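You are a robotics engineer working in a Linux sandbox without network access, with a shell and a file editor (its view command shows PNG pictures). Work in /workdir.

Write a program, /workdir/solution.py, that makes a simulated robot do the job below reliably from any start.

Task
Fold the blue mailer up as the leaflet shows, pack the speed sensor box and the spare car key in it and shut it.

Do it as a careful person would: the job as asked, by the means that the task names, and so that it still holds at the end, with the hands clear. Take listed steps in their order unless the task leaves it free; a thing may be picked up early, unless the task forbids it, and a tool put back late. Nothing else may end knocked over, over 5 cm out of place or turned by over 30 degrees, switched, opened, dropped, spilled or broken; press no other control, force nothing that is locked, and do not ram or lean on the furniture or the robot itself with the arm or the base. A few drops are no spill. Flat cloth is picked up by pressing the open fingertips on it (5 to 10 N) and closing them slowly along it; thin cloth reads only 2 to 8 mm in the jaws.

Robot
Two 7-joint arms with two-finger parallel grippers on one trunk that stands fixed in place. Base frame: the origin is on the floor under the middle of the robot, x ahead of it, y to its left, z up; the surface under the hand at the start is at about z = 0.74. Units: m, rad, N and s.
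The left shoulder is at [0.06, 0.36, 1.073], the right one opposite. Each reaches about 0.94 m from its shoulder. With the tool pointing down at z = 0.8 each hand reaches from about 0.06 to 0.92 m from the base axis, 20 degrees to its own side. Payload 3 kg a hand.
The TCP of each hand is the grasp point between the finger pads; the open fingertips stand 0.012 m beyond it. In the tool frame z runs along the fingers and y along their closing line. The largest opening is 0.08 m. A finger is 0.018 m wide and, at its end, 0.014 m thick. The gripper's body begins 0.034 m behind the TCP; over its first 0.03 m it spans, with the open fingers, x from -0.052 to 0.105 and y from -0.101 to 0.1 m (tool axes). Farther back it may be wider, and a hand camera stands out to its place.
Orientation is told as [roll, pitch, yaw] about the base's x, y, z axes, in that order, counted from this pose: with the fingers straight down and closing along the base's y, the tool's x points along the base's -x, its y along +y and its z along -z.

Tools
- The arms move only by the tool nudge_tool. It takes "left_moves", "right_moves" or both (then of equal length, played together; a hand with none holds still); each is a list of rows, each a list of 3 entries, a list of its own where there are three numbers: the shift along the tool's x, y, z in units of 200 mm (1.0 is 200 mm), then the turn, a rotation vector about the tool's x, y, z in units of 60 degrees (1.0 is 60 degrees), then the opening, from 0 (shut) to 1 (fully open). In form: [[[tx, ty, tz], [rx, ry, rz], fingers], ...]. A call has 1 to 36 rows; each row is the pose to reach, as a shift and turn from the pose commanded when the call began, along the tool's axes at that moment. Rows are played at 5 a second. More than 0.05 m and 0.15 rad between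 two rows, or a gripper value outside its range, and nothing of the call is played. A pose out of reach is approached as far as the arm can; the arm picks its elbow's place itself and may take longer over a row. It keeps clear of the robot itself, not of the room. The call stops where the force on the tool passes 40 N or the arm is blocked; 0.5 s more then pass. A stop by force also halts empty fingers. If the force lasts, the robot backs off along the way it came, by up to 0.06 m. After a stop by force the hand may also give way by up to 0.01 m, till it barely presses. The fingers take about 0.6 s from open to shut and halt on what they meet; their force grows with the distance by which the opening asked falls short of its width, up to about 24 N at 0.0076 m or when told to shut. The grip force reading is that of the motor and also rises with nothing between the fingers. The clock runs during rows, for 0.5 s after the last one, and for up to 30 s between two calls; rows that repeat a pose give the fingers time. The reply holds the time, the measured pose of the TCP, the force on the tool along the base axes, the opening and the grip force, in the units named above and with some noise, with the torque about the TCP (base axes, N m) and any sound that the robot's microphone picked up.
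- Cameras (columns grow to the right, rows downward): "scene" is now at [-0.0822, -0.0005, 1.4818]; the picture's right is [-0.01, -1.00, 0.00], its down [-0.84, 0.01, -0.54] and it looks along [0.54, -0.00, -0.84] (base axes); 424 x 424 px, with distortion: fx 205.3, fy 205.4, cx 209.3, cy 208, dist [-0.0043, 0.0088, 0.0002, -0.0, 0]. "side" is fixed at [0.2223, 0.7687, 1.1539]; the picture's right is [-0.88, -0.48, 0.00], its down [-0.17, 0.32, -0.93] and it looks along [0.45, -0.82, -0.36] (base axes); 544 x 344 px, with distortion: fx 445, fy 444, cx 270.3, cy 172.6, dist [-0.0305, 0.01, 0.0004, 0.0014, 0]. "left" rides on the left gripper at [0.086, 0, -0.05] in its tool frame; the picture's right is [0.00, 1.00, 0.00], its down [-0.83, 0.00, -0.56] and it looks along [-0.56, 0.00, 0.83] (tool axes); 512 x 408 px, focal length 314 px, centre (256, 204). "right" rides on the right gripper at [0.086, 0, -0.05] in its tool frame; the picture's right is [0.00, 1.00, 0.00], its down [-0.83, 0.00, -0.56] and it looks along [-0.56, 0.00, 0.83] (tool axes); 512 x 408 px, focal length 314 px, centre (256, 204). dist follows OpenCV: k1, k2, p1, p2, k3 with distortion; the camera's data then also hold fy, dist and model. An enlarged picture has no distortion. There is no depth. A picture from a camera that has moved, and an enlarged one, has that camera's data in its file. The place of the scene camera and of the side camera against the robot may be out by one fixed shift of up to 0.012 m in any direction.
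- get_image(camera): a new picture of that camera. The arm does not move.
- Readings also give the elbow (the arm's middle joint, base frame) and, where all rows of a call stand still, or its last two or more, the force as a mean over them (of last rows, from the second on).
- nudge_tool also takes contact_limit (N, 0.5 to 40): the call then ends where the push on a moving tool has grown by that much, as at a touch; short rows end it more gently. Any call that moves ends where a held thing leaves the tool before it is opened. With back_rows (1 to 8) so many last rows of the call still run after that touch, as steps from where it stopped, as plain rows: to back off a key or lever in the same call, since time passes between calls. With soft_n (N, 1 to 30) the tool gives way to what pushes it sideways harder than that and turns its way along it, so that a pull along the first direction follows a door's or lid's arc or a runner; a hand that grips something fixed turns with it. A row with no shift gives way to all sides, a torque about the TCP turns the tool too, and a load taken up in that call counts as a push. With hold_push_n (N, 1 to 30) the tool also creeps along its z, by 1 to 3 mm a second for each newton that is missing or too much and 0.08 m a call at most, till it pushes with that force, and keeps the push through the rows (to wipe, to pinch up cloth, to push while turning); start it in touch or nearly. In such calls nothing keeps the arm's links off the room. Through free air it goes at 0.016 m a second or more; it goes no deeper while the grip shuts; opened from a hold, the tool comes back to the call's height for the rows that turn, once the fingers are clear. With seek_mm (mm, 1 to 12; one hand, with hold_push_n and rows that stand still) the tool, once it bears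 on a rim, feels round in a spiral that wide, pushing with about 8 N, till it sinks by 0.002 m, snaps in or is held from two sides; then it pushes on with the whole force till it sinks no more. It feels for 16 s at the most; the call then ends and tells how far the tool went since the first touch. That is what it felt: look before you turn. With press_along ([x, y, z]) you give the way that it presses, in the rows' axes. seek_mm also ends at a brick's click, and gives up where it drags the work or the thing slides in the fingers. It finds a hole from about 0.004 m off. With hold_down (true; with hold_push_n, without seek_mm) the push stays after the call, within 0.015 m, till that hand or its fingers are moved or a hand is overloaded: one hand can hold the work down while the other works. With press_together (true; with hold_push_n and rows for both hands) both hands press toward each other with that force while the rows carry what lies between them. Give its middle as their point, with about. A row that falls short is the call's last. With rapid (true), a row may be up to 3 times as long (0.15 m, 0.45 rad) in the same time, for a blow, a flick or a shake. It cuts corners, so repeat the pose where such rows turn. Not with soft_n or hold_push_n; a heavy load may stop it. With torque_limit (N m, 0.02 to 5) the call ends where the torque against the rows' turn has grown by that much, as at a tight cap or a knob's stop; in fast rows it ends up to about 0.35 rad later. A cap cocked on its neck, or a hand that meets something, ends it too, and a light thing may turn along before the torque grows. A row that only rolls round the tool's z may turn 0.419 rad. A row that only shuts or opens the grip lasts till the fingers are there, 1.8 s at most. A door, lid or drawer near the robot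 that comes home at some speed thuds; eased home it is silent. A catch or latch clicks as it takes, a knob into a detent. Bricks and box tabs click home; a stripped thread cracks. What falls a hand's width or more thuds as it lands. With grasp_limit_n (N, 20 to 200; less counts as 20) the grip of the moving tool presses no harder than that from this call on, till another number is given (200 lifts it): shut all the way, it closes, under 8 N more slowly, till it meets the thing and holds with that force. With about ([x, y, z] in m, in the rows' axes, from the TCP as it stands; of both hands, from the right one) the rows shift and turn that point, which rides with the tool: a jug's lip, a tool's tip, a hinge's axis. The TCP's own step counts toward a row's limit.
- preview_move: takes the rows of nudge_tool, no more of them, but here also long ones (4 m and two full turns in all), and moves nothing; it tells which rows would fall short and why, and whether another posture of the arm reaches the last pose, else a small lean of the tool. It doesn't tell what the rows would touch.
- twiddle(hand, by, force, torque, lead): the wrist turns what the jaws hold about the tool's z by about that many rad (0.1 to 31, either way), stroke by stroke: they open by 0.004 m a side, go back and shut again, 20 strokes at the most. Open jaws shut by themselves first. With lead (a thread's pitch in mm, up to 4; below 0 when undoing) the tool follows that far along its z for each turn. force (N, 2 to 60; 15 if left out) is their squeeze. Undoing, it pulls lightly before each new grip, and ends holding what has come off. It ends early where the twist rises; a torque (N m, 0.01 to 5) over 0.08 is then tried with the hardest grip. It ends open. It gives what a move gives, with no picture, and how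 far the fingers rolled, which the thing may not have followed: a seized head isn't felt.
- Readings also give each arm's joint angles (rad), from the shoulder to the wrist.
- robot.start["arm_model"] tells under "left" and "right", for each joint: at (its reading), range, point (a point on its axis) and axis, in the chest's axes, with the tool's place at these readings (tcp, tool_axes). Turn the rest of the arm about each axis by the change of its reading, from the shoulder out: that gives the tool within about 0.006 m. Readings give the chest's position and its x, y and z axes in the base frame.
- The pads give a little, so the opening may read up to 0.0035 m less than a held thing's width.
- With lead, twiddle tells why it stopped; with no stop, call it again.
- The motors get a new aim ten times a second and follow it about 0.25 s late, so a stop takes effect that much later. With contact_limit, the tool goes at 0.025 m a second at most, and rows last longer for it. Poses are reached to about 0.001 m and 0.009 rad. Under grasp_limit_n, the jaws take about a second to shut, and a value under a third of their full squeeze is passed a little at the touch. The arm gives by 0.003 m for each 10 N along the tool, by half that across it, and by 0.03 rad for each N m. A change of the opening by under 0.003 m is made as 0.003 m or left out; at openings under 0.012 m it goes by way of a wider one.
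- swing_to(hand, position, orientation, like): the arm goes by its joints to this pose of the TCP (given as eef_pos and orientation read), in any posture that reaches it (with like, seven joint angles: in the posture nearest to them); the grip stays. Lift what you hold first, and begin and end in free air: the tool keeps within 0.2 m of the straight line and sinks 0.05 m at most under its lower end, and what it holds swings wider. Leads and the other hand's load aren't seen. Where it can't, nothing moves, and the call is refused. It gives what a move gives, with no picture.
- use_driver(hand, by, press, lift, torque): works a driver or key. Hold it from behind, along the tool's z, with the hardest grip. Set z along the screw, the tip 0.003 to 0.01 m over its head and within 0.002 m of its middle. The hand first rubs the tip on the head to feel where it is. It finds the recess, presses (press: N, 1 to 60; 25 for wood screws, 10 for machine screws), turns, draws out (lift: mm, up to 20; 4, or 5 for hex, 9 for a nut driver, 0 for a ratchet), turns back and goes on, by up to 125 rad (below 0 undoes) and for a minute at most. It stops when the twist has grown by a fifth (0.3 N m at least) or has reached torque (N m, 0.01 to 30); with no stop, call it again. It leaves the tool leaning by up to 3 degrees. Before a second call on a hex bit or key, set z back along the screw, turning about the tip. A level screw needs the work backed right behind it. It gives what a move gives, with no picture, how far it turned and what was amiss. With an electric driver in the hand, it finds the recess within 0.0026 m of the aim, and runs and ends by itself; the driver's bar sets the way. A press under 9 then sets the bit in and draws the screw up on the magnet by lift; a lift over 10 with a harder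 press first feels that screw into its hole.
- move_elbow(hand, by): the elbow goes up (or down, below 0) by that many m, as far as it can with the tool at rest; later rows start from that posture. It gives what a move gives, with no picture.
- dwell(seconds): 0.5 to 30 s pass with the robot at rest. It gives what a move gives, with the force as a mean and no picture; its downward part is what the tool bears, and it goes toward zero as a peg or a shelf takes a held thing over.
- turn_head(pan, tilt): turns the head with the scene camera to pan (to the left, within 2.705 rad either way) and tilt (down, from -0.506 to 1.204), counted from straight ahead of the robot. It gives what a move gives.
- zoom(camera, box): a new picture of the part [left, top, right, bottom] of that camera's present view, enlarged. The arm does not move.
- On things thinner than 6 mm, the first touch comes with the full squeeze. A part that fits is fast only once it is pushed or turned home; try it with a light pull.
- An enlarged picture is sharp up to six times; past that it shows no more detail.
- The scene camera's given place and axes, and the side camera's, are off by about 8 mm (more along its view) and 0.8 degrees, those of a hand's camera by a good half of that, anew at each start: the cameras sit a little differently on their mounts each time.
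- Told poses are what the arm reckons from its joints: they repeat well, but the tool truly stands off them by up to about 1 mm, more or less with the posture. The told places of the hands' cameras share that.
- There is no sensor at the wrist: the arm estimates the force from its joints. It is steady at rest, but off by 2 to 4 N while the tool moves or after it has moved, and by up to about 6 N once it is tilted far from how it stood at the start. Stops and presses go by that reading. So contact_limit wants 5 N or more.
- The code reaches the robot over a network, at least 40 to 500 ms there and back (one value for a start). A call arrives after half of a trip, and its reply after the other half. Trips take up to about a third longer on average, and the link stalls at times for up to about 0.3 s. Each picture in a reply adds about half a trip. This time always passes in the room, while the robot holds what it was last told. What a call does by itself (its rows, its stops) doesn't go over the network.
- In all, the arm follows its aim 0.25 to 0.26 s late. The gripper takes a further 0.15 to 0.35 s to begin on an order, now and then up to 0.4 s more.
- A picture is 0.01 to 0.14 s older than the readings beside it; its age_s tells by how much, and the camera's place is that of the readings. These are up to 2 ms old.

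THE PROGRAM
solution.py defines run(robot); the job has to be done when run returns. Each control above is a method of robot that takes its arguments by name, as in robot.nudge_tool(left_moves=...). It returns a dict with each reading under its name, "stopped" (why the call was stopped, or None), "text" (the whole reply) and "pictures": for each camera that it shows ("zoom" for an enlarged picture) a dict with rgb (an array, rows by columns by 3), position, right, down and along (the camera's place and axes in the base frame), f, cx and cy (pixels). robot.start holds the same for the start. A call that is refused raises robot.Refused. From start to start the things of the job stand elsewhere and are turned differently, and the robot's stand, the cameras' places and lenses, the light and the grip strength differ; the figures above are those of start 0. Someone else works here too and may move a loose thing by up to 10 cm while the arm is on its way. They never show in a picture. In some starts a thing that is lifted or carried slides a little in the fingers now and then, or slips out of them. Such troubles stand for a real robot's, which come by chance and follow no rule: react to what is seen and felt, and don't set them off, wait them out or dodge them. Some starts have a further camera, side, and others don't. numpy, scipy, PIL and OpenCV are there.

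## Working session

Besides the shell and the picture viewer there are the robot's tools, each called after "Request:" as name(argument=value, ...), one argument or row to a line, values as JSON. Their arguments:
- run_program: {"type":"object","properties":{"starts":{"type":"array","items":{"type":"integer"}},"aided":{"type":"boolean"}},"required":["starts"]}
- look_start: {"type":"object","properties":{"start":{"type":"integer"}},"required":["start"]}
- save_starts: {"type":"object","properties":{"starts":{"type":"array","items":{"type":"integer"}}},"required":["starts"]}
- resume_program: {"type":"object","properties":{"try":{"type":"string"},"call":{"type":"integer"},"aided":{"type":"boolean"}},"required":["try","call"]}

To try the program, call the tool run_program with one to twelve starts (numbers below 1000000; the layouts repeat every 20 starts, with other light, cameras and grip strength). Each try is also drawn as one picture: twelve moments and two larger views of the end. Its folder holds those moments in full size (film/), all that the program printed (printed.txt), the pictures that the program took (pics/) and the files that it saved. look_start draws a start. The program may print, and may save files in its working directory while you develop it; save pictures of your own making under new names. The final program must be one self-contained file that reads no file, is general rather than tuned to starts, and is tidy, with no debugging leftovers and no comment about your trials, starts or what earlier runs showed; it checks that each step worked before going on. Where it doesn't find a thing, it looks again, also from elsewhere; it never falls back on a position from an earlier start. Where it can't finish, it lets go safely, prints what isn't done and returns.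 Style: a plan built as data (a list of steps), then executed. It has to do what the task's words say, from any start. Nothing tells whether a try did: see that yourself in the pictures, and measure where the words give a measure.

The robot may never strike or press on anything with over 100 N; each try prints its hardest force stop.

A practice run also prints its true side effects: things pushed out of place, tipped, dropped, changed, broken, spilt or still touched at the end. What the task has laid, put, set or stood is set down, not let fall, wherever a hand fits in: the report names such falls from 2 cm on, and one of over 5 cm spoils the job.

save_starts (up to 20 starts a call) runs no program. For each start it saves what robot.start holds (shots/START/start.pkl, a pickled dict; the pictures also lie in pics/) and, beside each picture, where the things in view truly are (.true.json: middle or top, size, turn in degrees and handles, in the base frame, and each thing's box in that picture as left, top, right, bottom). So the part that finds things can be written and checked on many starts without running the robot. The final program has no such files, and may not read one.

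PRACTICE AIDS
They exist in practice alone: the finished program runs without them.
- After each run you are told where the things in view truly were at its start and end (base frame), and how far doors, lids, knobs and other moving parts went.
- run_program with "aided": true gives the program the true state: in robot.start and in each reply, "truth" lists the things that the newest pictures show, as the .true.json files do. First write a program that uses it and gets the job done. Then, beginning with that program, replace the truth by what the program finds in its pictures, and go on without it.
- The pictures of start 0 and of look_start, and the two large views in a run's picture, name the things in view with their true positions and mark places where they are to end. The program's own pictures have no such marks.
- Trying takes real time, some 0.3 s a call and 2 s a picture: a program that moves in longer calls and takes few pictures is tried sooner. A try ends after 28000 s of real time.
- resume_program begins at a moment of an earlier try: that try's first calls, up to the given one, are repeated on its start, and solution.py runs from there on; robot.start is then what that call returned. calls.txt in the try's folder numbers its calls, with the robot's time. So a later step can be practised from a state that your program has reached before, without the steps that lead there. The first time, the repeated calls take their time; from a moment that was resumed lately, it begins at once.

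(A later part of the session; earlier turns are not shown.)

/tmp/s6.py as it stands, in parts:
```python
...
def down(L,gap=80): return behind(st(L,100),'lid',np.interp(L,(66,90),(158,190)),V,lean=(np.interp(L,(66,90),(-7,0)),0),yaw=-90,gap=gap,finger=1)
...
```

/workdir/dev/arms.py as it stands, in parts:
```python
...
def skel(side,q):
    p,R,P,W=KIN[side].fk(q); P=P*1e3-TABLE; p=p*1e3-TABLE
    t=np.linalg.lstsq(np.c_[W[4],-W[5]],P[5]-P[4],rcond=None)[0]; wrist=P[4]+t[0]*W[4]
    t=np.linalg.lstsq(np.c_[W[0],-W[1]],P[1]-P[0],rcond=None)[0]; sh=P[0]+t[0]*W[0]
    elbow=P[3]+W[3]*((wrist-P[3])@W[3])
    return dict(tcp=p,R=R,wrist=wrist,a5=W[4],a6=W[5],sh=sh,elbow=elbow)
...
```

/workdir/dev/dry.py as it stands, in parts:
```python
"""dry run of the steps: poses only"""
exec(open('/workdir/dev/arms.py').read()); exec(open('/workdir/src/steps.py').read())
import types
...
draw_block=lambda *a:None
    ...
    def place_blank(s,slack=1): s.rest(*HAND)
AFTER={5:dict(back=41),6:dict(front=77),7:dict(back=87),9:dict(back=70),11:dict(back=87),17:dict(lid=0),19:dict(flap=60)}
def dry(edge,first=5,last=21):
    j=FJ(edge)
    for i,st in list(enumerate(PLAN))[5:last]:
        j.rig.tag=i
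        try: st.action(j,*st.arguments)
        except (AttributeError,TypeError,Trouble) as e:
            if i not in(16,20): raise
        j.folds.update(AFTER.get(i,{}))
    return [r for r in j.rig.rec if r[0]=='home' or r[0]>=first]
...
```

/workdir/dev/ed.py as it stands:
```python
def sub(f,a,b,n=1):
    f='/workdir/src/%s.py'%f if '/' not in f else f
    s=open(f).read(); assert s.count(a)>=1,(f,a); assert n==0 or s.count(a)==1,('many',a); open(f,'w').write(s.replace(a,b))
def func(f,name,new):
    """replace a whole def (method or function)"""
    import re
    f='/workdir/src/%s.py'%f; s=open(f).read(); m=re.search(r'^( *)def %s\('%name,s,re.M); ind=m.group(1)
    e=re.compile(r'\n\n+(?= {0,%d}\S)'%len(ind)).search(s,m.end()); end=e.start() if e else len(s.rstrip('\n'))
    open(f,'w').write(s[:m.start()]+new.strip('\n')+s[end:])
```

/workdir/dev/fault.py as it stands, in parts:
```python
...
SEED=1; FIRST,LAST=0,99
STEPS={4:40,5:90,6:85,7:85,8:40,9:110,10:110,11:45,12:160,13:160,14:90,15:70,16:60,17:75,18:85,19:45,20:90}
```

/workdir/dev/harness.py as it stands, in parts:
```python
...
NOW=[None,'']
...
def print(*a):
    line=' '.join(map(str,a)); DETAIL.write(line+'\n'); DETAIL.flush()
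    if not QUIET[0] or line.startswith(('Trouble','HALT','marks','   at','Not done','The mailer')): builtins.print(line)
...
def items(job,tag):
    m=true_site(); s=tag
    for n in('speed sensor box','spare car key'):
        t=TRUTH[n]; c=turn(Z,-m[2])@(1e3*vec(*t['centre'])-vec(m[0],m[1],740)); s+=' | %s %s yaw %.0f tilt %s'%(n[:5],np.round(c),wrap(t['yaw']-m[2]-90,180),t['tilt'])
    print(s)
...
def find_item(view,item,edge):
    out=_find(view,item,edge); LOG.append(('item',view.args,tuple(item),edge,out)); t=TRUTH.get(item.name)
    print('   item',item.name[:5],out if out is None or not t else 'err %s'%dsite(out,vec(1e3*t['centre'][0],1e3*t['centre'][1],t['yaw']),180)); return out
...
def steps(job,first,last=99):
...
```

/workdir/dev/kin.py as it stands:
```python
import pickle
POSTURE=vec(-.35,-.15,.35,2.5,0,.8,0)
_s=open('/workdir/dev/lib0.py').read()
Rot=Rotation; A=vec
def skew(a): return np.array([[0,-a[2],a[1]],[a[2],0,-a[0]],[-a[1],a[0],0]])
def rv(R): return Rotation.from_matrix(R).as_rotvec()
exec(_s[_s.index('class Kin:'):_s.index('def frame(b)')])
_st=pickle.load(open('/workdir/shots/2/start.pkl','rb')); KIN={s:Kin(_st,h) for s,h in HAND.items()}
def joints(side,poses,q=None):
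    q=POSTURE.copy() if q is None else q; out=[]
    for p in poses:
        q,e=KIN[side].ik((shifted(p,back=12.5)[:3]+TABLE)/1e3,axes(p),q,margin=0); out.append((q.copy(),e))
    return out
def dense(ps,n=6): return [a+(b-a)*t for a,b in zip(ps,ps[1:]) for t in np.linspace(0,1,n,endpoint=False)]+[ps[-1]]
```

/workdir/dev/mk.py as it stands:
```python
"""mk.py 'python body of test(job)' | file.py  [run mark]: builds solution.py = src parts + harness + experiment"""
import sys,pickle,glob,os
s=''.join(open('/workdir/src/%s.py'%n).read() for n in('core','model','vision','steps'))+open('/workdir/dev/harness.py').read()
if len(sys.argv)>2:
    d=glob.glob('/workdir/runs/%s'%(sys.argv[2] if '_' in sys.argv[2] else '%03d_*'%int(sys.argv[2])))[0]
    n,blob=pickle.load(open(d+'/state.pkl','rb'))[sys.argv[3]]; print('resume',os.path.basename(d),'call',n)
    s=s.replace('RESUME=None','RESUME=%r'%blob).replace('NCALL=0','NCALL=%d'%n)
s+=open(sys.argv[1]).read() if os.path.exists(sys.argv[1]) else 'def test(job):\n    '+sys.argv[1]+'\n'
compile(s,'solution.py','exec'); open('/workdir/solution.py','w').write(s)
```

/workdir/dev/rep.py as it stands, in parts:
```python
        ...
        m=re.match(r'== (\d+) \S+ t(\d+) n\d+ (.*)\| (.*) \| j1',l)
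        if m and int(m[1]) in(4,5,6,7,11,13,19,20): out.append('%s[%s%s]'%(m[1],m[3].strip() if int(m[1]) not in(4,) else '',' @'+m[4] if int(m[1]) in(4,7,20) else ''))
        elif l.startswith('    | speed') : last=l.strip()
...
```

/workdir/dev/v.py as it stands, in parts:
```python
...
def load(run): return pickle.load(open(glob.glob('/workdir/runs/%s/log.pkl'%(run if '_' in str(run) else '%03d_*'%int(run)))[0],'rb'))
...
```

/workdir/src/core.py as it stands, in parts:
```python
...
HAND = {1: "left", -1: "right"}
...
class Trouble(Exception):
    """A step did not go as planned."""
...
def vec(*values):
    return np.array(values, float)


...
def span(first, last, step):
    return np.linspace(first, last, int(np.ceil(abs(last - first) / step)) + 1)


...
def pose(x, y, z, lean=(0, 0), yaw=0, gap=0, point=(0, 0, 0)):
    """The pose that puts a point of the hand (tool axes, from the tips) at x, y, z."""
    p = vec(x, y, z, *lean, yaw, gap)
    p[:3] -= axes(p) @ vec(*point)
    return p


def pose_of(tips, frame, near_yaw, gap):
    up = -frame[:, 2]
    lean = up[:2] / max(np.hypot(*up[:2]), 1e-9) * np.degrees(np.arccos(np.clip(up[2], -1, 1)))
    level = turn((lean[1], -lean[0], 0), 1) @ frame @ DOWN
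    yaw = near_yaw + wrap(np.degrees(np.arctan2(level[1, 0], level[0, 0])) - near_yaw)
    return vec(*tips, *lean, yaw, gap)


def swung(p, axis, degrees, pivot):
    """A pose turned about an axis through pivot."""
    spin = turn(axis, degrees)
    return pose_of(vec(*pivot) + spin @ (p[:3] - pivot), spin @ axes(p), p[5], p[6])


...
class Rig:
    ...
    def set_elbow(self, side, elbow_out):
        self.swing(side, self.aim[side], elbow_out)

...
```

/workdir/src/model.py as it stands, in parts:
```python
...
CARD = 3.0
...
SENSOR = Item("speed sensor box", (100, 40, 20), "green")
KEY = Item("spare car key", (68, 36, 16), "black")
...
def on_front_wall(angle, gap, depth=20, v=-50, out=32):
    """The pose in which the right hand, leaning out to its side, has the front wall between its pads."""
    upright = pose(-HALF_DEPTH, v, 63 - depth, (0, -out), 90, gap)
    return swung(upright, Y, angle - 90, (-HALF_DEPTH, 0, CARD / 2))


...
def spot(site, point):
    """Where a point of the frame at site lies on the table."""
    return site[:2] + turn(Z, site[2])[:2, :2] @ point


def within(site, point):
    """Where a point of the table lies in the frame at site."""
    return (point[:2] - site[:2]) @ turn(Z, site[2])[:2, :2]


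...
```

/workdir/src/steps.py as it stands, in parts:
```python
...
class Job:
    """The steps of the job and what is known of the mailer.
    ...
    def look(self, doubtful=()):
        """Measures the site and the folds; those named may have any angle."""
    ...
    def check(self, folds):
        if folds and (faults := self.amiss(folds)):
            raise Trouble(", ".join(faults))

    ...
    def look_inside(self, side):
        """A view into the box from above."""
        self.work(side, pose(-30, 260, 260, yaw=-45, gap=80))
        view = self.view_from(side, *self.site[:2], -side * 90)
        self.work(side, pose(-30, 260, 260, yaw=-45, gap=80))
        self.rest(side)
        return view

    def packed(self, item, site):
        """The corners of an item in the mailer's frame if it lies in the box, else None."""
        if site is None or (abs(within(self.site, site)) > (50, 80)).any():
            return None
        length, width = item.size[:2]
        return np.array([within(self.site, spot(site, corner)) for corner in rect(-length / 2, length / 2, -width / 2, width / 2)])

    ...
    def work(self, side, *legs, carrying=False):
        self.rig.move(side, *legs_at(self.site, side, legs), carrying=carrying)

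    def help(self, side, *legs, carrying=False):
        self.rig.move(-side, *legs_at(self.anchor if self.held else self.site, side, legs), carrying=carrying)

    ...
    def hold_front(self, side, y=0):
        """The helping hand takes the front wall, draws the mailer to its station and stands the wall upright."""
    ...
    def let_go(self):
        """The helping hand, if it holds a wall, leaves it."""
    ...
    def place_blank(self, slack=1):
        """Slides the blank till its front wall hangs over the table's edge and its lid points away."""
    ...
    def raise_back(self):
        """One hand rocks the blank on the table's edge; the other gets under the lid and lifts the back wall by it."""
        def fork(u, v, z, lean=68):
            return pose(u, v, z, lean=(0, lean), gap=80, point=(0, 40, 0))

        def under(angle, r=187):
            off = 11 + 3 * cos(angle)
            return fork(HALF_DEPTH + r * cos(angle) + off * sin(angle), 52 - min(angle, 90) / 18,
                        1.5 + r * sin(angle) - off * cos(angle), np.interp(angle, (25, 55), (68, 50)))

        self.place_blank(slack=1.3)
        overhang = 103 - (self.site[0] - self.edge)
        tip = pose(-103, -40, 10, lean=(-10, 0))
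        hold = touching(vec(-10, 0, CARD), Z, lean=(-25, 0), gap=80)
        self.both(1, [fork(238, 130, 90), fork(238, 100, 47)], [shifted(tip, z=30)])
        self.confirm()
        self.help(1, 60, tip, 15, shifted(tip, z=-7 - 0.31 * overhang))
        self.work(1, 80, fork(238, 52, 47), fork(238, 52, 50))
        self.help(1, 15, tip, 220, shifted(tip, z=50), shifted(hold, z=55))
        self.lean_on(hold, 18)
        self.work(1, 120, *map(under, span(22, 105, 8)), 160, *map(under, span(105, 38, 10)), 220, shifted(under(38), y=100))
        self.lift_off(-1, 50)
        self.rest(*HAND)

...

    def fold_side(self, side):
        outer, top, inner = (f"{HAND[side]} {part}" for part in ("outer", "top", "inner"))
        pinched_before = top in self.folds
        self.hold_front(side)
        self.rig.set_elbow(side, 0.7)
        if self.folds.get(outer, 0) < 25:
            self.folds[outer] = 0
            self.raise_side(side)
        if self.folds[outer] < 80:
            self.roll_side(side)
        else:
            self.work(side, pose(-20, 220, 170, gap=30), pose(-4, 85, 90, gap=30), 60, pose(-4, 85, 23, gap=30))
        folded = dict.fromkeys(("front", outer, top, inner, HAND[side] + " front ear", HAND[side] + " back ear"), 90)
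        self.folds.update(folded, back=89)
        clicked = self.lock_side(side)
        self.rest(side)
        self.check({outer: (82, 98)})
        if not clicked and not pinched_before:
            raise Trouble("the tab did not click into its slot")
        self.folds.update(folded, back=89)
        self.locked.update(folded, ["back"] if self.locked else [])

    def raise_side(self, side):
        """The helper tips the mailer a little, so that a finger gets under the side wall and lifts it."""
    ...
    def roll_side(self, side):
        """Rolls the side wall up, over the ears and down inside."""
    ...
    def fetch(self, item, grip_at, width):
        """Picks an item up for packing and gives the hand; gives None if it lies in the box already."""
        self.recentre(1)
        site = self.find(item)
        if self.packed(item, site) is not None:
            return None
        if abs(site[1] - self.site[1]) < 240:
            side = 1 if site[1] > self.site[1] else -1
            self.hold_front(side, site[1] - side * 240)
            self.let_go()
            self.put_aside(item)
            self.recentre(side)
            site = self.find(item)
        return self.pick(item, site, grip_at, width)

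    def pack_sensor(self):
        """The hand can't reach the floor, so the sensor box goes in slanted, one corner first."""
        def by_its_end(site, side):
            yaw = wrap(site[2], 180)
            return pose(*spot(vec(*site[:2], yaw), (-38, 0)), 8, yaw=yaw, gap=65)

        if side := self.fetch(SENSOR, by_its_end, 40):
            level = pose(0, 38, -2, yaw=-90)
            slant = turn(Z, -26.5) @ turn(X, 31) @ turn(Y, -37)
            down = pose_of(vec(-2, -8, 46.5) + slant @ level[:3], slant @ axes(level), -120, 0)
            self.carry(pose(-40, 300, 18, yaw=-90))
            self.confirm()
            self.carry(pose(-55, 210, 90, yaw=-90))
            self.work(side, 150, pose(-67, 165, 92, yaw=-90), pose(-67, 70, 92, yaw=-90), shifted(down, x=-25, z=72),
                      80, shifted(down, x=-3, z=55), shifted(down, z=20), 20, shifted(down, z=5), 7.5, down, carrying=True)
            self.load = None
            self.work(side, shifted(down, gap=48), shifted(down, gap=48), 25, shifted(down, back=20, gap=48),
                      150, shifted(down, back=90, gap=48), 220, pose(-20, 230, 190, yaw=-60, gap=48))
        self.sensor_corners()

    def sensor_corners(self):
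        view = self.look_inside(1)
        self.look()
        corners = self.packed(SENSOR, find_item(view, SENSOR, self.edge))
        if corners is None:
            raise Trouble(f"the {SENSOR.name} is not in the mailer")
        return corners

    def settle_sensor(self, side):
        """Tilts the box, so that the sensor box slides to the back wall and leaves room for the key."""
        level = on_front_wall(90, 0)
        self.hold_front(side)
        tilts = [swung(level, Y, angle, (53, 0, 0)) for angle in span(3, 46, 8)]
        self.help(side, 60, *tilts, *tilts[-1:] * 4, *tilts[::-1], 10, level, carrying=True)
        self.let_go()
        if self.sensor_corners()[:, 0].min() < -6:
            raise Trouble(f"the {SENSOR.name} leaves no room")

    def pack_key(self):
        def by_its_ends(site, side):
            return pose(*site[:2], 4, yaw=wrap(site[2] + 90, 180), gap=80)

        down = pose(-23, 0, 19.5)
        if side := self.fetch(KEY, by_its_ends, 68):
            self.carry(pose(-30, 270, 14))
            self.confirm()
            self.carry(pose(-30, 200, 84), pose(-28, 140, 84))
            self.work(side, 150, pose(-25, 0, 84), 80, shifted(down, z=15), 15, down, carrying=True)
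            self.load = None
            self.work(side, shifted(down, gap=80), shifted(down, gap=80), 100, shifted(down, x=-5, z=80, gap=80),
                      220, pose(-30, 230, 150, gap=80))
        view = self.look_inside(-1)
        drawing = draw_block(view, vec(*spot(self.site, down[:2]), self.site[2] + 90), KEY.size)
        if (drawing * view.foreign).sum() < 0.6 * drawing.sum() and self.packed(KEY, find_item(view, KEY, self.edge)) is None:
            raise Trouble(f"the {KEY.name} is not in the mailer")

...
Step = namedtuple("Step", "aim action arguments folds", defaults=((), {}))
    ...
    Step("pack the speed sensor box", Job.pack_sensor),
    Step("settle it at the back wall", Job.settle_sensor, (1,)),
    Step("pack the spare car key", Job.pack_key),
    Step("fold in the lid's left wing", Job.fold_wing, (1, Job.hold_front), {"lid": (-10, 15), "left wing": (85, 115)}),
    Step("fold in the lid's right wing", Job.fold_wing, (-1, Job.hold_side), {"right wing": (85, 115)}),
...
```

```bash
cd /workdir && cat > dev/cond.py <<'EOF'
"""cond.py globs: worst conditioning and joint margin per step and hand, from logged readings near the mailer"""
exec(open('/workdir/dev/arms.py').read())
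np.set_printoptions(precision=1,suppress=True,linewidth=200)
W={}
for g in sys.argv[1:]:
  for d in sorted(glob.glob('/workdir/runs/%s*'%g)):
    for e in pickle.load(open(d+'/log.pkl','rb')):
        if e[0]!='q' or e[2]=='' : continue
        for h,q in((1,np.array(e[3])),(-1,np.array(e[4]))):
            p,R,P,A_=KIN[h].fk(q)
            if abs(p[1])>.25 and p[2]>.86: continue
            J=np.r_[np.cross(A_,p-P).T,.2*A_.T]; s=np.linalg.svd(J)[1][-1]; m=np.minimum(q-KIN[h].lim[:,0],KIN[h].lim[:,1]-q)
            w=W.setdefault(e[2],{}).setdefault(h,[9,(9,0)]); w[0]=min(w[0],s); w[1]=min(w[1],(m.min(),m.argmin()+1))
for k in sorted(W): print(k,' '.join('%s s%.0f j%d:%.2f'%(HAND[h][0],1e3*w[0],w[1][1],w[1][0]) for h,w in sorted(W[k].items())),end=' || ')
EOF
python3 dev/cond.py 088 084_start10[013489] 084_start111
```

```text
0 r s58 j4:0.77 l s60 j7:0.83 || 1 r s67 j4:0.64 l s83 j2:0.78 || 2 l s52 j4:0.46 || 3 r s54 j4:0.53 || 4 r s54 j4:0.45 l s41 j4:0.31 || 5 r s35 j7:0.03 l s77 j2:0.61 || 6 r s96 j4:0.78 l s21 j7:0.01 || 7 r s36 j4:0.34 l s84 j4:0.70 || 8 r s32 j7:0.44 || 9 r s51 j4:0.87 l s62 j6:0.76 || 10 r s61 j4:0.64 l s39 j6:0.37 || 11 r s93 j4:1.16 l s53 j6:0.67 || 12 r s71 j4:0.77 l s52 j6:0.65 || 13 r s57 j6:0.71 l s72 j4:0.63 || 14 r s83 j4:0.64 l s45 j4:0.64 || 15 r s58 j4:0.65 l s92 j4:1.10 || 16 r s56 j4:0.51 l s51 j4:0.66 || 17 r s55 j6:0.73 l s44 j5:0.00 || 18 r s44 j6:0.00 l s29 j7:-0.01 || 19 r s88 j2:1.12 l s44 j7:-0.01 || 20 r s54 j4:0.83 l s21 j2:0.60 || 
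```

```bash
cd /workdir && cat > /tmp/k.py <<'EOF'
exec(open('/workdir/dev/arms.py').read())
np.set_printoptions(precision=1,suppress=True,linewidth=200)
for d in ('088_start200','088_start207','084_start104'):
    last={}
    for e in pickle.load(open('/workdir/runs/'+d+'/log.pkl','rb')):
        if e[0]=='q' and e[2] in(17,18):
            for h,q in((1,np.array(e[3])),(-1,np.array(e[4]))):
                k=skel(h,q)
                if abs(k['tcp'][1])<250 and (h not in last or abs(last[h]-q).max()>.25) and (h==1 or e[2]==18 and q[6]>-9 and k['tcp'][2]>80):
                    last[h]=q; print(d[-3:],e[2],HAND[h][0],pose_of(k['tcp'],k['R'],0,0)[:6].round().astype(int),q)
EOF
python3 /tmp/k.py
```

```text
200 17 l [623  46 132 -44  24   1] [ 0.9  0.5 -0.3  1.9  2.8  0.2 -2.1]
200 17 l [612 183 129   2  43   1] [ 0.1  0.4  0.   2.1  1.1  0.9 -0.7]
200 18 r [ 538 -218  203    0    0   46] [-0.2  0.   0.4  2.4 -0.   0.7 -0.5]
200 18 l [537  88 105 -33  -1   1] [-0.2  0.4  0.6  2.3 -1.8  0.5  2. ]
200 18 r [625 -40 131 -42 -26   2] [ 0.8  0.5 -0.3  1.9  2.8  0.2 -2.1]
200 18 r [ 618 -179  130    3  -43    1] [ 0.1  0.5  0.1  2.1  1.   0.9 -0.7]
207 17 l [626  44 132 -43  25   0] [ 0.8  0.5 -0.3  1.9  2.8  0.2 -2.1]
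207 17 l [619 182 130   3  43   0] [ 0.1  0.5  0.1  2.1  1.   0.9 -0.6]
207 18 r [ 539 -219  203    0    0   45] [-0.2  0.   0.5  2.4 -0.   0.7 -0.5]
207 18 l [543  86 104 -33   0   0] [-0.   0.4  0.5  2.3 -1.7  0.4  2. ]
207 18 r [628 -43 132 -43 -25   0] [ 0.8  0.6 -0.3  1.9  2.8  0.2 -2.1]
207 18 r [ 619 -180  129    3  -43    0] [ 0.1  0.5  0.   2.1  1.   0.9 -0.6]
104 17 l [628  49 133 -44  23   2] [ 0.8  0.6 -0.3  1.9  2.9  0.2 -2.2]
104 17 l [615 186 130   2  43   1] [ 0.1  0.4  0.1  2.1  1.   0.9 -0.6]
104 18 r [ 549 -218  202    0    0   47] [ 0.3  0.1 -0.   2.3  0.   0.7 -0.5]
104 18 l [540  87 104 -33  -2   2] [ 0.5  0.4 -0.   2.3 -1.6  0.3  2. ]
104 18 l [573  89  54 -33  -1   2] [-0.1  0.6  0.5  2.1 -1.9  0.5  2.1]
104 18 r [632 -38 132 -42 -27   2] [ 0.8  0.6 -0.2  1.9  2.7  0.2 -2.1]
104 18 r [ 628 -175  130    4  -43    2] [ 0.1  0.5  0.   2.   1.   0.9 -0.6]
```

```bash
cd /workdir && cat > /tmp/e.py <<'EOF'
exec(open('/workdir/dev/ed.py').read())
sub('steps','''        self.place_blank(slack=1.3)
''','''        self.place_blank(slack=1.3)
        self.rig.set_elbow(-1, -0.5)
''')
sub('steps','''            self.folds[outer] = 0
            self.raise_side(side)
''','''            self.raise_side(side)
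            self.check({outer: (25, 70)})
''')
func('steps','packed','''    def packed(self, site):
        """Whether what has been found at site lies in the box."""
        return site is not None and (abs(within(self.site, site)) < (50, 80)).all()

    def taken(self, view, u, size):
        """How much of a block that lies across the box at u is taken up by things, as the view shows it."""
        drawing = draw_block(view, vec(*spot(self.site, (u, 0)), self.site[2] + 90), size)
        return (drawing * view.foreign).sum() / drawing.sum()
''')
sub('steps','if self.packed(item, site) is not None:','if self.packed(site):')
s=open('/workdir/src/steps.py').read()
a=s.index('        self.sensor_corners()\n'); b=s.index('    def pack_key(self')
s=s[:a]+'''        view = self.look_inside(1)
        self.look()
        if not self.packed(find_item(view, SENSOR, self.edge)):
            raise Trouble(f"the {SENSOR.name} is not in the mailer")

    def settle(self, side, free_to):
        """Tilts the box, so that what lies in it slides back and leaves the floor free from the front wall to that u."""
        level = on_front_wall(90, 0)
        self.hold_front(side)
        tilts = [swung(level, Y, angle, (53, 0, 0)) for angle in span(3, 46, 8)]
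        self.help(side, 60, *tilts, *tilts[-1:] * 4, *tilts[::-1], 10, level, carrying=True)
        self.let_go()
        if self.taken(self.look_inside(side), free_to, (100, 6, CARD)) > 0.2:
            raise Trouble("the packed things have not slid to the back")

'''+s[b:]
a=s.index('        drawing = draw_block(view, vec(*spot(self.site, down[:2])'); b=s.index('            raise Trouble(f"the {KEY.name} is not in the mailer")')
s=s[:a]+'''        if self.taken(view, down[0], KEY.size) < 0.6 and not self.packed(find_item(view, KEY, self.edge)):
'''+s[b:]
open('/workdir/src/steps.py','w').write(s)
sub('steps','''    Step("settle it at the back wall", Job.settle_sensor, (1,)),
    Step("pack the spare car key", Job.pack_key),
''','''    Step("settle it to make room for the key", Job.settle, (1, -1)),
    Step("pack the spare car key", Job.pack_key),
    Step("settle it to make room for the flap", Job.settle, (1, -39)),
''')
EOF
python3 /tmp/e.py; cat >> dev/harness.py <<'EOF'
_taken=Job.taken
def _tk(s,view,u,size):
    r=_taken(s,view,u,size); print('   edge taken u%d %.2f'%(u,r)); cv2.imwrite('in_%s.png'%NOW[1],view.picture['rgb'][:,:,::-1]); return r
Job.taken=_tk
EOF
sed -i 's/(4,5,6,7,11,13,19,20)/(4,5,6,7,11,13,20,21)/; s/in(4,7,20)/in(4,7,21)/' dev/rep.py
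sed -i 's/17:75,18:85,19:45,20:90/17:70,18:75,19:85,20:45,21:90/' dev/fault.py
sed -i 's/17:dict(lid=0),19:dict(flap=60)/18:dict(lid=0),20:dict(flap=60)/; s/last=21/last=22/; s/not in(16,20)/not in(14,15,16,17,21)/' dev/dry.py
python3 dev/dry.py 414 | cut -c1-70 | head -3; python3 dev/mk.py 'QUIET[0]=True; steps(job,0)'; rm -rf keep/src_094; cp -r src keep/src_094
```

```text
edge 414Traceback (most recent call last):
  File "/workdir/dev/dry.py", line 55, in <module>
    for e in sys.argv[1:]: print('edge',e); check(dry(float(e)))
                                                  ~~~^^^^^^^^^^
  File "/workdir/dev/dry.py", line 34, in dry
    try: st.action(j,*st.arguments)
         ~~~~~~~~~^^^^^^^^^^^^^^^^^
  File "<string>", line 531, in fold_side
  File "<string>", line 92, in check
  File "<string>", line 89, in amiss
KeyError: 'right outer'
```

Request:
run_program(
  starts=[207,116,32],
  aided=true,
)

```text
start 207: the program ran to its end; ended at 907 s after 381 calls; force stops 0; side effects: speed sensor box was let fall 3 cm into its place; picture: runs/094_start207/film.png
truly, at the start (base frame, m): blue mailer middle [0.559, -0.097, 0.741], turned -70.0 degrees; speed sensor box middle [0.635, 0.24, 0.75], turned -145.0 degrees; blue mailer inside top [0.563, -0.096, 0.743], turned -70.0 degrees; spare car key middle [0.553, -0.336, 0.748], turned -49.0 degrees; blue mailer right inner wall middle [0.622, -0.272, 0.741], turned to -0.0 degrees (shut 90.0, open 0.0); blue mailer left lid wing middle [0.679, 0.051, 0.741], turned to 0.0 degrees (shut 90.0, open 0.0); blue mailer right front ear middle [0.52, -0.225, 0.741], turned to -0.0 degrees (shut 90.0, open 0.0); blue mailer right wall top middle [0.611, -0.241, 0.741], turned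 to -0.0 degrees (shut 90.0, open 0.0); blue mailer left back ear middle [0.599, 0.031, 0.741], turned to 0.0 degrees (shut 90.0, open 0.0); blue mailer right outer wall middle [0.599, -0.209, 0.741], turned to -0.0 degrees (shut 90.0, open 0.0); blue mailer left inner wall middle [0.496, 0.078, 0.741], turned to -0.0 degrees (shut 90.0, open 0.0); blue mailer left wall top middle [0.508, 0.047, 0.741], turned to -0.0 degrees (shut 90.0, open 0.0); blue mailer lid middle [0.712, -0.042, 0.741], turned to -0.0 degrees (shut 90.0, open 0.0); blue mailer tuck flap middle [0.784, -0.016, 0.741], turned to -0.0 degrees (shut 90.0, open 0.0); blue mailer left outer wall middle [0.519, 0.015, 0.741], turned to -0.0 degrees (shut 90.0, open 0.0); blue mailer back wall middle [0.637, -0.069, 0.741], turned to -0.0 degrees (shut 90.0, open 0.0)
truly, at the end (base frame, m): blue mailer middle [0.601, -0.002, 0.741], turned -91.0 degrees; speed sensor box middle [0.629, -0.013, 0.753], turned 89.0 degrees; blue mailer inside top [0.605, -0.002, 0.743], turned -91.0 degrees; spare car key middle [0.59, -0.002, 0.751], turned 89.0 degrees; blue mailer right wall top middle [0.6, -0.087, 0.803], turned to 83.2 degrees (shut 90.0, open 0.0); blue mailer left wall top middle [0.603, 0.084, 0.803], turned to 83.8 degrees (shut 90.0, open 0.0); blue mailer right front ear middle [0.57, -0.086, 0.771], turned to 89.5 degrees (shut 90.0, open 0.0); blue mailer left front ear middle [0.573, 0.084, 0.771], turned to 89.4 degrees (shut 90.0, open 0.0); blue mailer right outer wall middle [0.6, -0.09, 0.772], turned to 89.6 degrees (shut 90.0, open 0.0); blue mailer left outer wall middle [0.603, 0.087, 0.772], turned to 89.6 degrees (shut 90.0, open 0.0); blue mailer right inner wall middle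 [0.6, -0.083, 0.774], turned to 96.1 degrees (shut 90.0, open 0.0); blue mailer left inner wall middle [0.603, 0.08, 0.774], turned to 95.4 degrees (shut 90.0, open 0.0); blue mailer right lid wing middle [0.601, -0.076, 0.778], turned to 96.1 degrees (shut 90.0, open 0.0); blue mailer left lid wing middle [0.604, 0.074, 0.778], turned to 93.0 degrees (shut 90.0, open 0.0); blue mailer right back ear middle [0.628, -0.087, 0.77], turned to 89.5 degrees (shut 90.0, open 0.0); blue mailer left back ear middle [0.631, 0.083, 0.77], turned to 89.5 degrees (shut 90.0, open 0.0)
truly, parts that move: blue mailer right inner wall turns from 90 (shut) to 0 (open) degrees: -0 at the start, -0 to 99 on the way, 96.1 at the end; blue mailer left lid wing turns from 90 (shut) to 0 (open) degrees: 0 at the start, -1.2 to 160.4 on the way, 93 at the end; blue mailer right front ear turns from 90 (shut) to 0 (open) degrees: -0 at the start, -1 to 160.1 on the way, 89.5 at the end; blue mailer right wall top turns from 90 (shut) to 0 (open) degrees: -0 at the start, -0.3 to 98.3 on the way, 83.2 at the end; blue mailer left back ear turns from 90 (shut) to 0 (open) degrees: 0 at the start, -36.8 to 152.6 on the way, 89.5 at the end; blue mailer right outer wall turns from 90 (shut) to 0 (open) degrees: -0 at the start, -0 to 90.1 on the way, 89.6 at the end; blue mailer left inner wall turns from 90 (shut) to 0 (open) degrees: -0 at the start, -0 to 105.9 on the way, 95.4 at the end; blue mailer left wall top turns from 90 (shut) to 0 (open) degrees: -0 at the start, -0 to 98.9 on the way, 83.8 at the end
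Trouble at 'lay the spare car key aside': stopped in row 14 (right hand): the held thing left the tool; the commanded pose is now the measured one
marks 0:0 1:22 2:33 3:56 4:101 5:112 6:129 7:147 8:160 9:168 10:177 11:194 12:198 13:216 14:243 15:273 16:289 17:314 18:330 19:341 20:355 21:361 end:381

start 116: the program ran to its end; ended at 866 s after 356 calls; force stops 0; side effects: speed sensor box was let fall 3 cm into its place; picture: runs/094_start116/film.png
truly, at the start (base frame, m): blue mailer middle [0.715, 0.102, 0.741], turned 37.0 degrees; speed sensor box middle [0.834, 0.367, 0.75], turned -4.0 degrees; blue mailer inside top [0.713, 0.105, 0.743], turned 37.0 degrees; spare car key middle [0.659, -0.177, 0.748], turned 143.0 degrees; blue mailer left front ear middle [0.678, -0.027, 0.741], turned to -0.0 degrees (shut 90.0, open 0.0); blue mailer left inner wall middle [0.567, -0.01, 0.741], turned to -0.0 degrees (shut 90.0, open 0.0); blue mailer left wall top middle [0.593, 0.01, 0.741], turned to -0.0 degrees (shut 90.0, open 0.0); blue mailer left outer wall middle [0.62, 0.03, 0.741], turned to -0.0 degrees (shut 90.0, open 0.0); blue mailer front wall middle [0.765, 0.037, 0.741], turned to 0.0 degrees (shut 90.0, open 0.0); blue mailer left back ear middle [0.581, 0.101, 0.741], turned to 0.0 degrees (shut 90.0, open 0.0)
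truly, at the end (base frame, m): blue mailer middle [0.608, 0.001, 0.741], turned -87.0 degrees; speed sensor box middle [0.636, -0.01, 0.753], turned -87.0 degrees; blue mailer inside top [0.612, 0.001, 0.743], turned -87.0 degrees; spare car key middle [0.597, -0.001, 0.751], turned -88.0 degrees; blue mailer left wall top middle [0.604, 0.086, 0.803], turned to 84.9 degrees (shut 90.0, open 0.0); blue mailer right wall top middle [0.612, -0.084, 0.803], turned to 81.5 degrees (shut 90.0, open 0.0); blue mailer left outer wall middle [0.604, 0.089, 0.772], turned to 89.6 degrees (shut 90.0, open 0.0); blue mailer right outer wall middle [0.612, -0.088, 0.772], turned to 89.6 degrees (shut 90.0, open 0.0); blue mailer left back ear middle [0.632, 0.087, 0.77], turned to 89.5 degrees (shut 90.0, open 0.0); blue mailer left inner wall middle [0.604, 0.082, 0.773], turned to 94.4 degrees (shut 90.0, open 0.0); blue mailer right front ear middle [0.583, -0.086, 0.771], turned to 89.5 degrees (shut 90.0, open 0.0); blue mailer right inner wall middle [0.612, -0.081, 0.774], turned to 97.7 degrees (shut 90.0, open 0.0); blue mailer left lid wing middle [0.606, 0.077, 0.778], turned to 91.9 degrees (shut 90.0, open 0.0); blue mailer left front ear middle [0.575, 0.084, 0.771], turned to 89.4 degrees (shut 90.0, open 0.0); blue mailer right back ear middle [0.641, -0.083, 0.77], turned to 89.5 degrees (shut 90.0, open 0.0); blue mailer right lid wing middle [0.613, -0.074, 0.778], turned to 95.5 degrees (shut 90.0, open 0.0)
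truly, parts that move: blue mailer left front ear turns from 90 (shut) to 0 (open) degrees: -0 at the start, -1.1 to 160 on the way, 89.4 at the end; blue mailer left inner wall turns from 90 (shut) to 0 (open) degrees: -0 at the start, -0 to 108.2 on the way, 94.4 at the end; blue mailer left wall top turns from 90 (shut) to 0 (open) degrees: -0 at the start, -0 to 98.6 on the way, 84.9 at the end; blue mailer left outer wall turns from 90 (shut) to 0 (open) degrees: -0 at the start, -0.5 to 90.1 on the way, 89.6 at the end; blue mailer front wall turns from 90 (shut) to 0 (open) degrees: 0 at the start, -2.2 to 134.9 on the way, 89.3 at the end; blue mailer left back ear turns from 90 (shut) to 0 (open) degrees: 0 at the start, -31.4 to 150.1 on the way, 89.5 at the end; blue mailer left lid wing turns from 90 (shut) to 0 (open) degrees: 0 at the start, -1 to 158.5 on the way, 91.9 at the end; blue mailer lid turns from 90 (shut) to 0 (open) degrees: -0 at the start, -4.5 to 91.5 on the way, 91.5 at the end
marks 0:0 1:22 2:33 3:50 4:67 5:87 6:104 7:122 8:135 9:143 10:152 11:169 12:173 13:191 14:218 15:248 16:264 17:289 18:305 19:316 20:330 21:336 end:356

start 32: the program ran to its end; ended at 798 s after 348 calls; force stops 0; side effects: speed sensor box was let fall 3 cm into its place; picture: runs/094_start32/film.png
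truly, at the start (base frame, m): blue mailer middle [0.635, -0.064, 0.741], turned -135.0 degrees; speed sensor box middle [0.699, 0.252, 0.75], turned -32.0 degrees; blue mailer inside top [0.638, -0.067, 0.743], turned -135.0 degrees; spare car key middle [0.666, -0.342, 0.748], turned -131.0 degrees; blue mailer right lid wing middle [0.679, -0.25, 0.741], turned to 0.0 degrees (shut 90.0, open 0.0); blue mailer right back ear middle [0.615, -0.197, 0.741], turned to 0.0 degrees (shut 90.0, open 0.0); blue mailer right inner wall middle [0.503, -0.195, 0.741], turned to -0.0 degrees (shut 90.0, open 0.0); blue mailer right wall top middle [0.526, -0.172, 0.741], turned to -0.0 degrees (shut 90.0, open 0.0); blue mailer right outer wall middle [0.55, -0.148, 0.741], turned to -0.0 degrees (shut 90.0, open 0.0); blue mailer lid middle [0.749, -0.18, 0.741], turned to -0.0 degrees (shut 90.0, open 0.0); blue mailer back wall middle [0.693, -0.123, 0.741], turned to -0.0 degrees (shut 90.0, open 0.0); blue mailer tuck flap middle [0.803, -0.234, 0.741], turned to -0.0 degrees (shut 90.0, open 0.0); blue mailer right front ear middle [0.502, -0.082, 0.741], turned to -0.0 degrees (shut 90.0, open 0.0); blue mailer front wall middle [0.578, -0.006, 0.741], turned to 0.0 degrees (shut 90.0, open 0.0); blue mailer left lid wing middle [0.82, -0.11, 0.741], turned to 0.0 degrees (shut 90.0, open 0.0)
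truly, at the end (base frame, m): blue mailer middle [0.605, 0.002, 0.741], turned -90.0 degrees; speed sensor box middle [0.633, -0.008, 0.753], turned -90.0 degrees; blue mailer inside top [0.609, 0.002, 0.743], turned -90.0 degrees; spare car key middle [0.594, 0.002, 0.751], turned -90.0 degrees; blue mailer left wall top middle [0.605, 0.087, 0.803], turned to 79.8 degrees (shut 90.0, open 0.0); blue mailer right wall top middle [0.605, -0.084, 0.803], turned to 81.7 degrees (shut 90.0, open 0.0); blue mailer left outer wall middle [0.605, 0.09, 0.772], turned to 89.6 degrees (shut 90.0, open 0.0); blue mailer left front ear middle [0.576, 0.087, 0.771], turned to 89.5 degrees (shut 90.0, open 0.0); blue mailer right outer wall middle [0.605, -0.087, 0.772], turned to 89.6 degrees (shut 90.0, open 0.0); blue mailer right front ear middle [0.576, -0.083, 0.771], turned to 89.5 degrees (shut 90.0, open 0.0); blue mailer left inner wall middle [0.605, 0.083, 0.774], turned to 99.4 degrees (shut 90.0, open 0.0); blue mailer left lid wing middle [0.607, 0.078, 0.778], turned to 92.4 degrees (shut 90.0, open 0.0); blue mailer right inner wall middle [0.605, -0.08, 0.774], turned to 97.6 degrees (shut 90.0, open 0.0); blue mailer left back ear middle [0.634, 0.087, 0.77], turned to 89.5 degrees (shut 90.0, open 0.0); blue mailer right lid wing middle [0.606, -0.073, 0.778], turned to 95.7 degrees (shut 90.0, open 0.0); blue mailer right back ear middle [0.633, -0.084, 0.77], turned to 89.5 degrees (shut 90.0, open 0.0)
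truly, parts that move: blue mailer right lid wing turns from 90 (shut) to 0 (open) degrees: 0 at the start, -1.4 to 163.6 on the way, 95.7 at the end; blue mailer right back ear turns from 90 (shut) to 0 (open) degrees: 0 at the start, -32.5 to 151.9 on the way, 89.5 at the end; blue mailer right inner wall turns from 90 (shut) to 0 (open) degrees: -0 at the start, -0 to 104.7 on the way, 97.6 at the end; blue mailer right wall top turns from 90 (shut) to 0 (open) degrees: -0 at the start, -0.3 to 97.9 on the way, 81.7 at the end; blue mailer right outer wall turns from 90 (shut) to 0 (open) degrees: -0 at the start, -0 to 89.8 on the way, 89.6 at the end; blue mailer lid turns from 90 (shut) to 0 (open) degrees: -0 at the start, -3.8 to 91.5 on the way, 91.5 at the end; blue mailer back wall turns from 90 (shut) to 0 (open) degrees: -0 at the start, -0.4 to 149.6 on the way, 91.2 at the end; blue mailer tuck flap turns from 90 (shut) to 0 (open) degrees: -0 at the start, -0 to 106.6 on the way, 88.1 at the end
marks 0:0 1:22 2:33 3:50 4:67 5:79 6:96 7:114 8:127 9:135 10:144 11:161 12:165 13:183 14:210 15:240 16:256 17:281 18:297 19:308 20:322 21:328 end:348
```

```bash
cd /workdir && python3 dev/rep.py 094 | grep -v grip | sed 's/[0-9]*\[[a-zA-Z][^]]*\] //g' | cut -c1-330; for d in runs/094*; do sed -n '/== 11/,/== 13/p' $d/detail.txt | grep -E "outer. -?[0-9]+$|heard" | sed -E 's/ (front|back|fear.|bear.) -?[0-9]+//g' | cut -c1-70 | tr '\n' ';'; echo; done; python3 dev/cond.py 094 | cut -d'|' -f11,13; cat > /tmp/e.py <<'EOF'
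exec(open('/workdir/dev/ed.py').read())
sub('steps','''        pinched_before = top in self.folds
''','''        stood = self.folds.get(outer, 0) > 80
''')
sub('steps','''            self.raise_side(side)
''','''            self.folds.update({top: 0, inner: 0})
            self.raise_side(side)
''')
sub('steps','''        if self.folds[outer] < 80:
            self.roll_side(side)
        else:
            self.work(side, pose(-20, 220, 170, gap=30), pose(-4, 85, 90, gap=30), 60, pose(-4, 85, 23, gap=30))
''','''        if stood:
            self.work(side, pose(-20, 220, 170, gap=30), pose(-4, 85, 90, gap=30), 60, pose(-4, 85, 23, gap=30))
        else:
            self.roll_side(side)
''')
sub('steps','not pinched_before:','not stood:')
sub('steps','''    def fold_side(self, side):
''','''    def fold_side(self, side):
        """A wall that already stands by itself may have clicked home before; it is only pinched once more."""
''')
EOF
python3 /tmp/e.py
```

```text
## 094_start116
 clear 6:9pc 19:10pc  force 
  {edge 516} {edge level 0.7 -0.7} 4[ @561 -10 0] 13[] {edge taken u-1 0.00} {edge taken u-23 0.79} {edge taken u-39 0.00} 21[lid 92 flap 88 wingL 92 wingR 96 @608 1 3]
## 094_start207
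 clear 6:10pc 19:7pc  force 7:26
  {edge 415} {edge level -0.2 -0.3} 4[ @465 -10 -1] 13[] {edge taken u-1 0.00} {edge taken u-23 0.71} {edge taken u-39 0.00} 21[lid 92 flap 88 wingL 93 wingR 96 @601 -2 -1]
## 094_start32
 clear 6:9pc 13:16cc 19:9pc  force 
  {edge 465} {edge level -0.2 0.0} 4[ @514 -10 0] 13[] {edge taken u-1 0.00} {edge taken u-23 0.77} {edge taken u-39 0.00} 21[lid 92 flap 88 wingL 92 wingR 96 @605 2 0]
   fit mis 0.000 err [ 1.7  0.4 -0.1] outerR 27;   [187] heard: click;   fit mis 0.000 err [ 1.3 -0.3 -0.1] outerL 26;   [214] heard: click;
   fit mis 0.000 err [ 1.8 -0.3 -0.5] outerR 27;   [211] heard: click;   fit mis 0.000 err [ 0.8 -0.4 -0. ] outerL 27;   [239] heard: click;
   fit mis 0.001 err [1.9 0.8 0.1] outerR 27;   [179] heard: click;   fit mis 0.000 err [ 1.3 -0.5 -0.2] outerL 27;   [206] heard: click;
 5 r s35 j4:0.39 l s63 j2:0.48 | 6 r s97 j4:0.79 l s35 j4:0.28 
```

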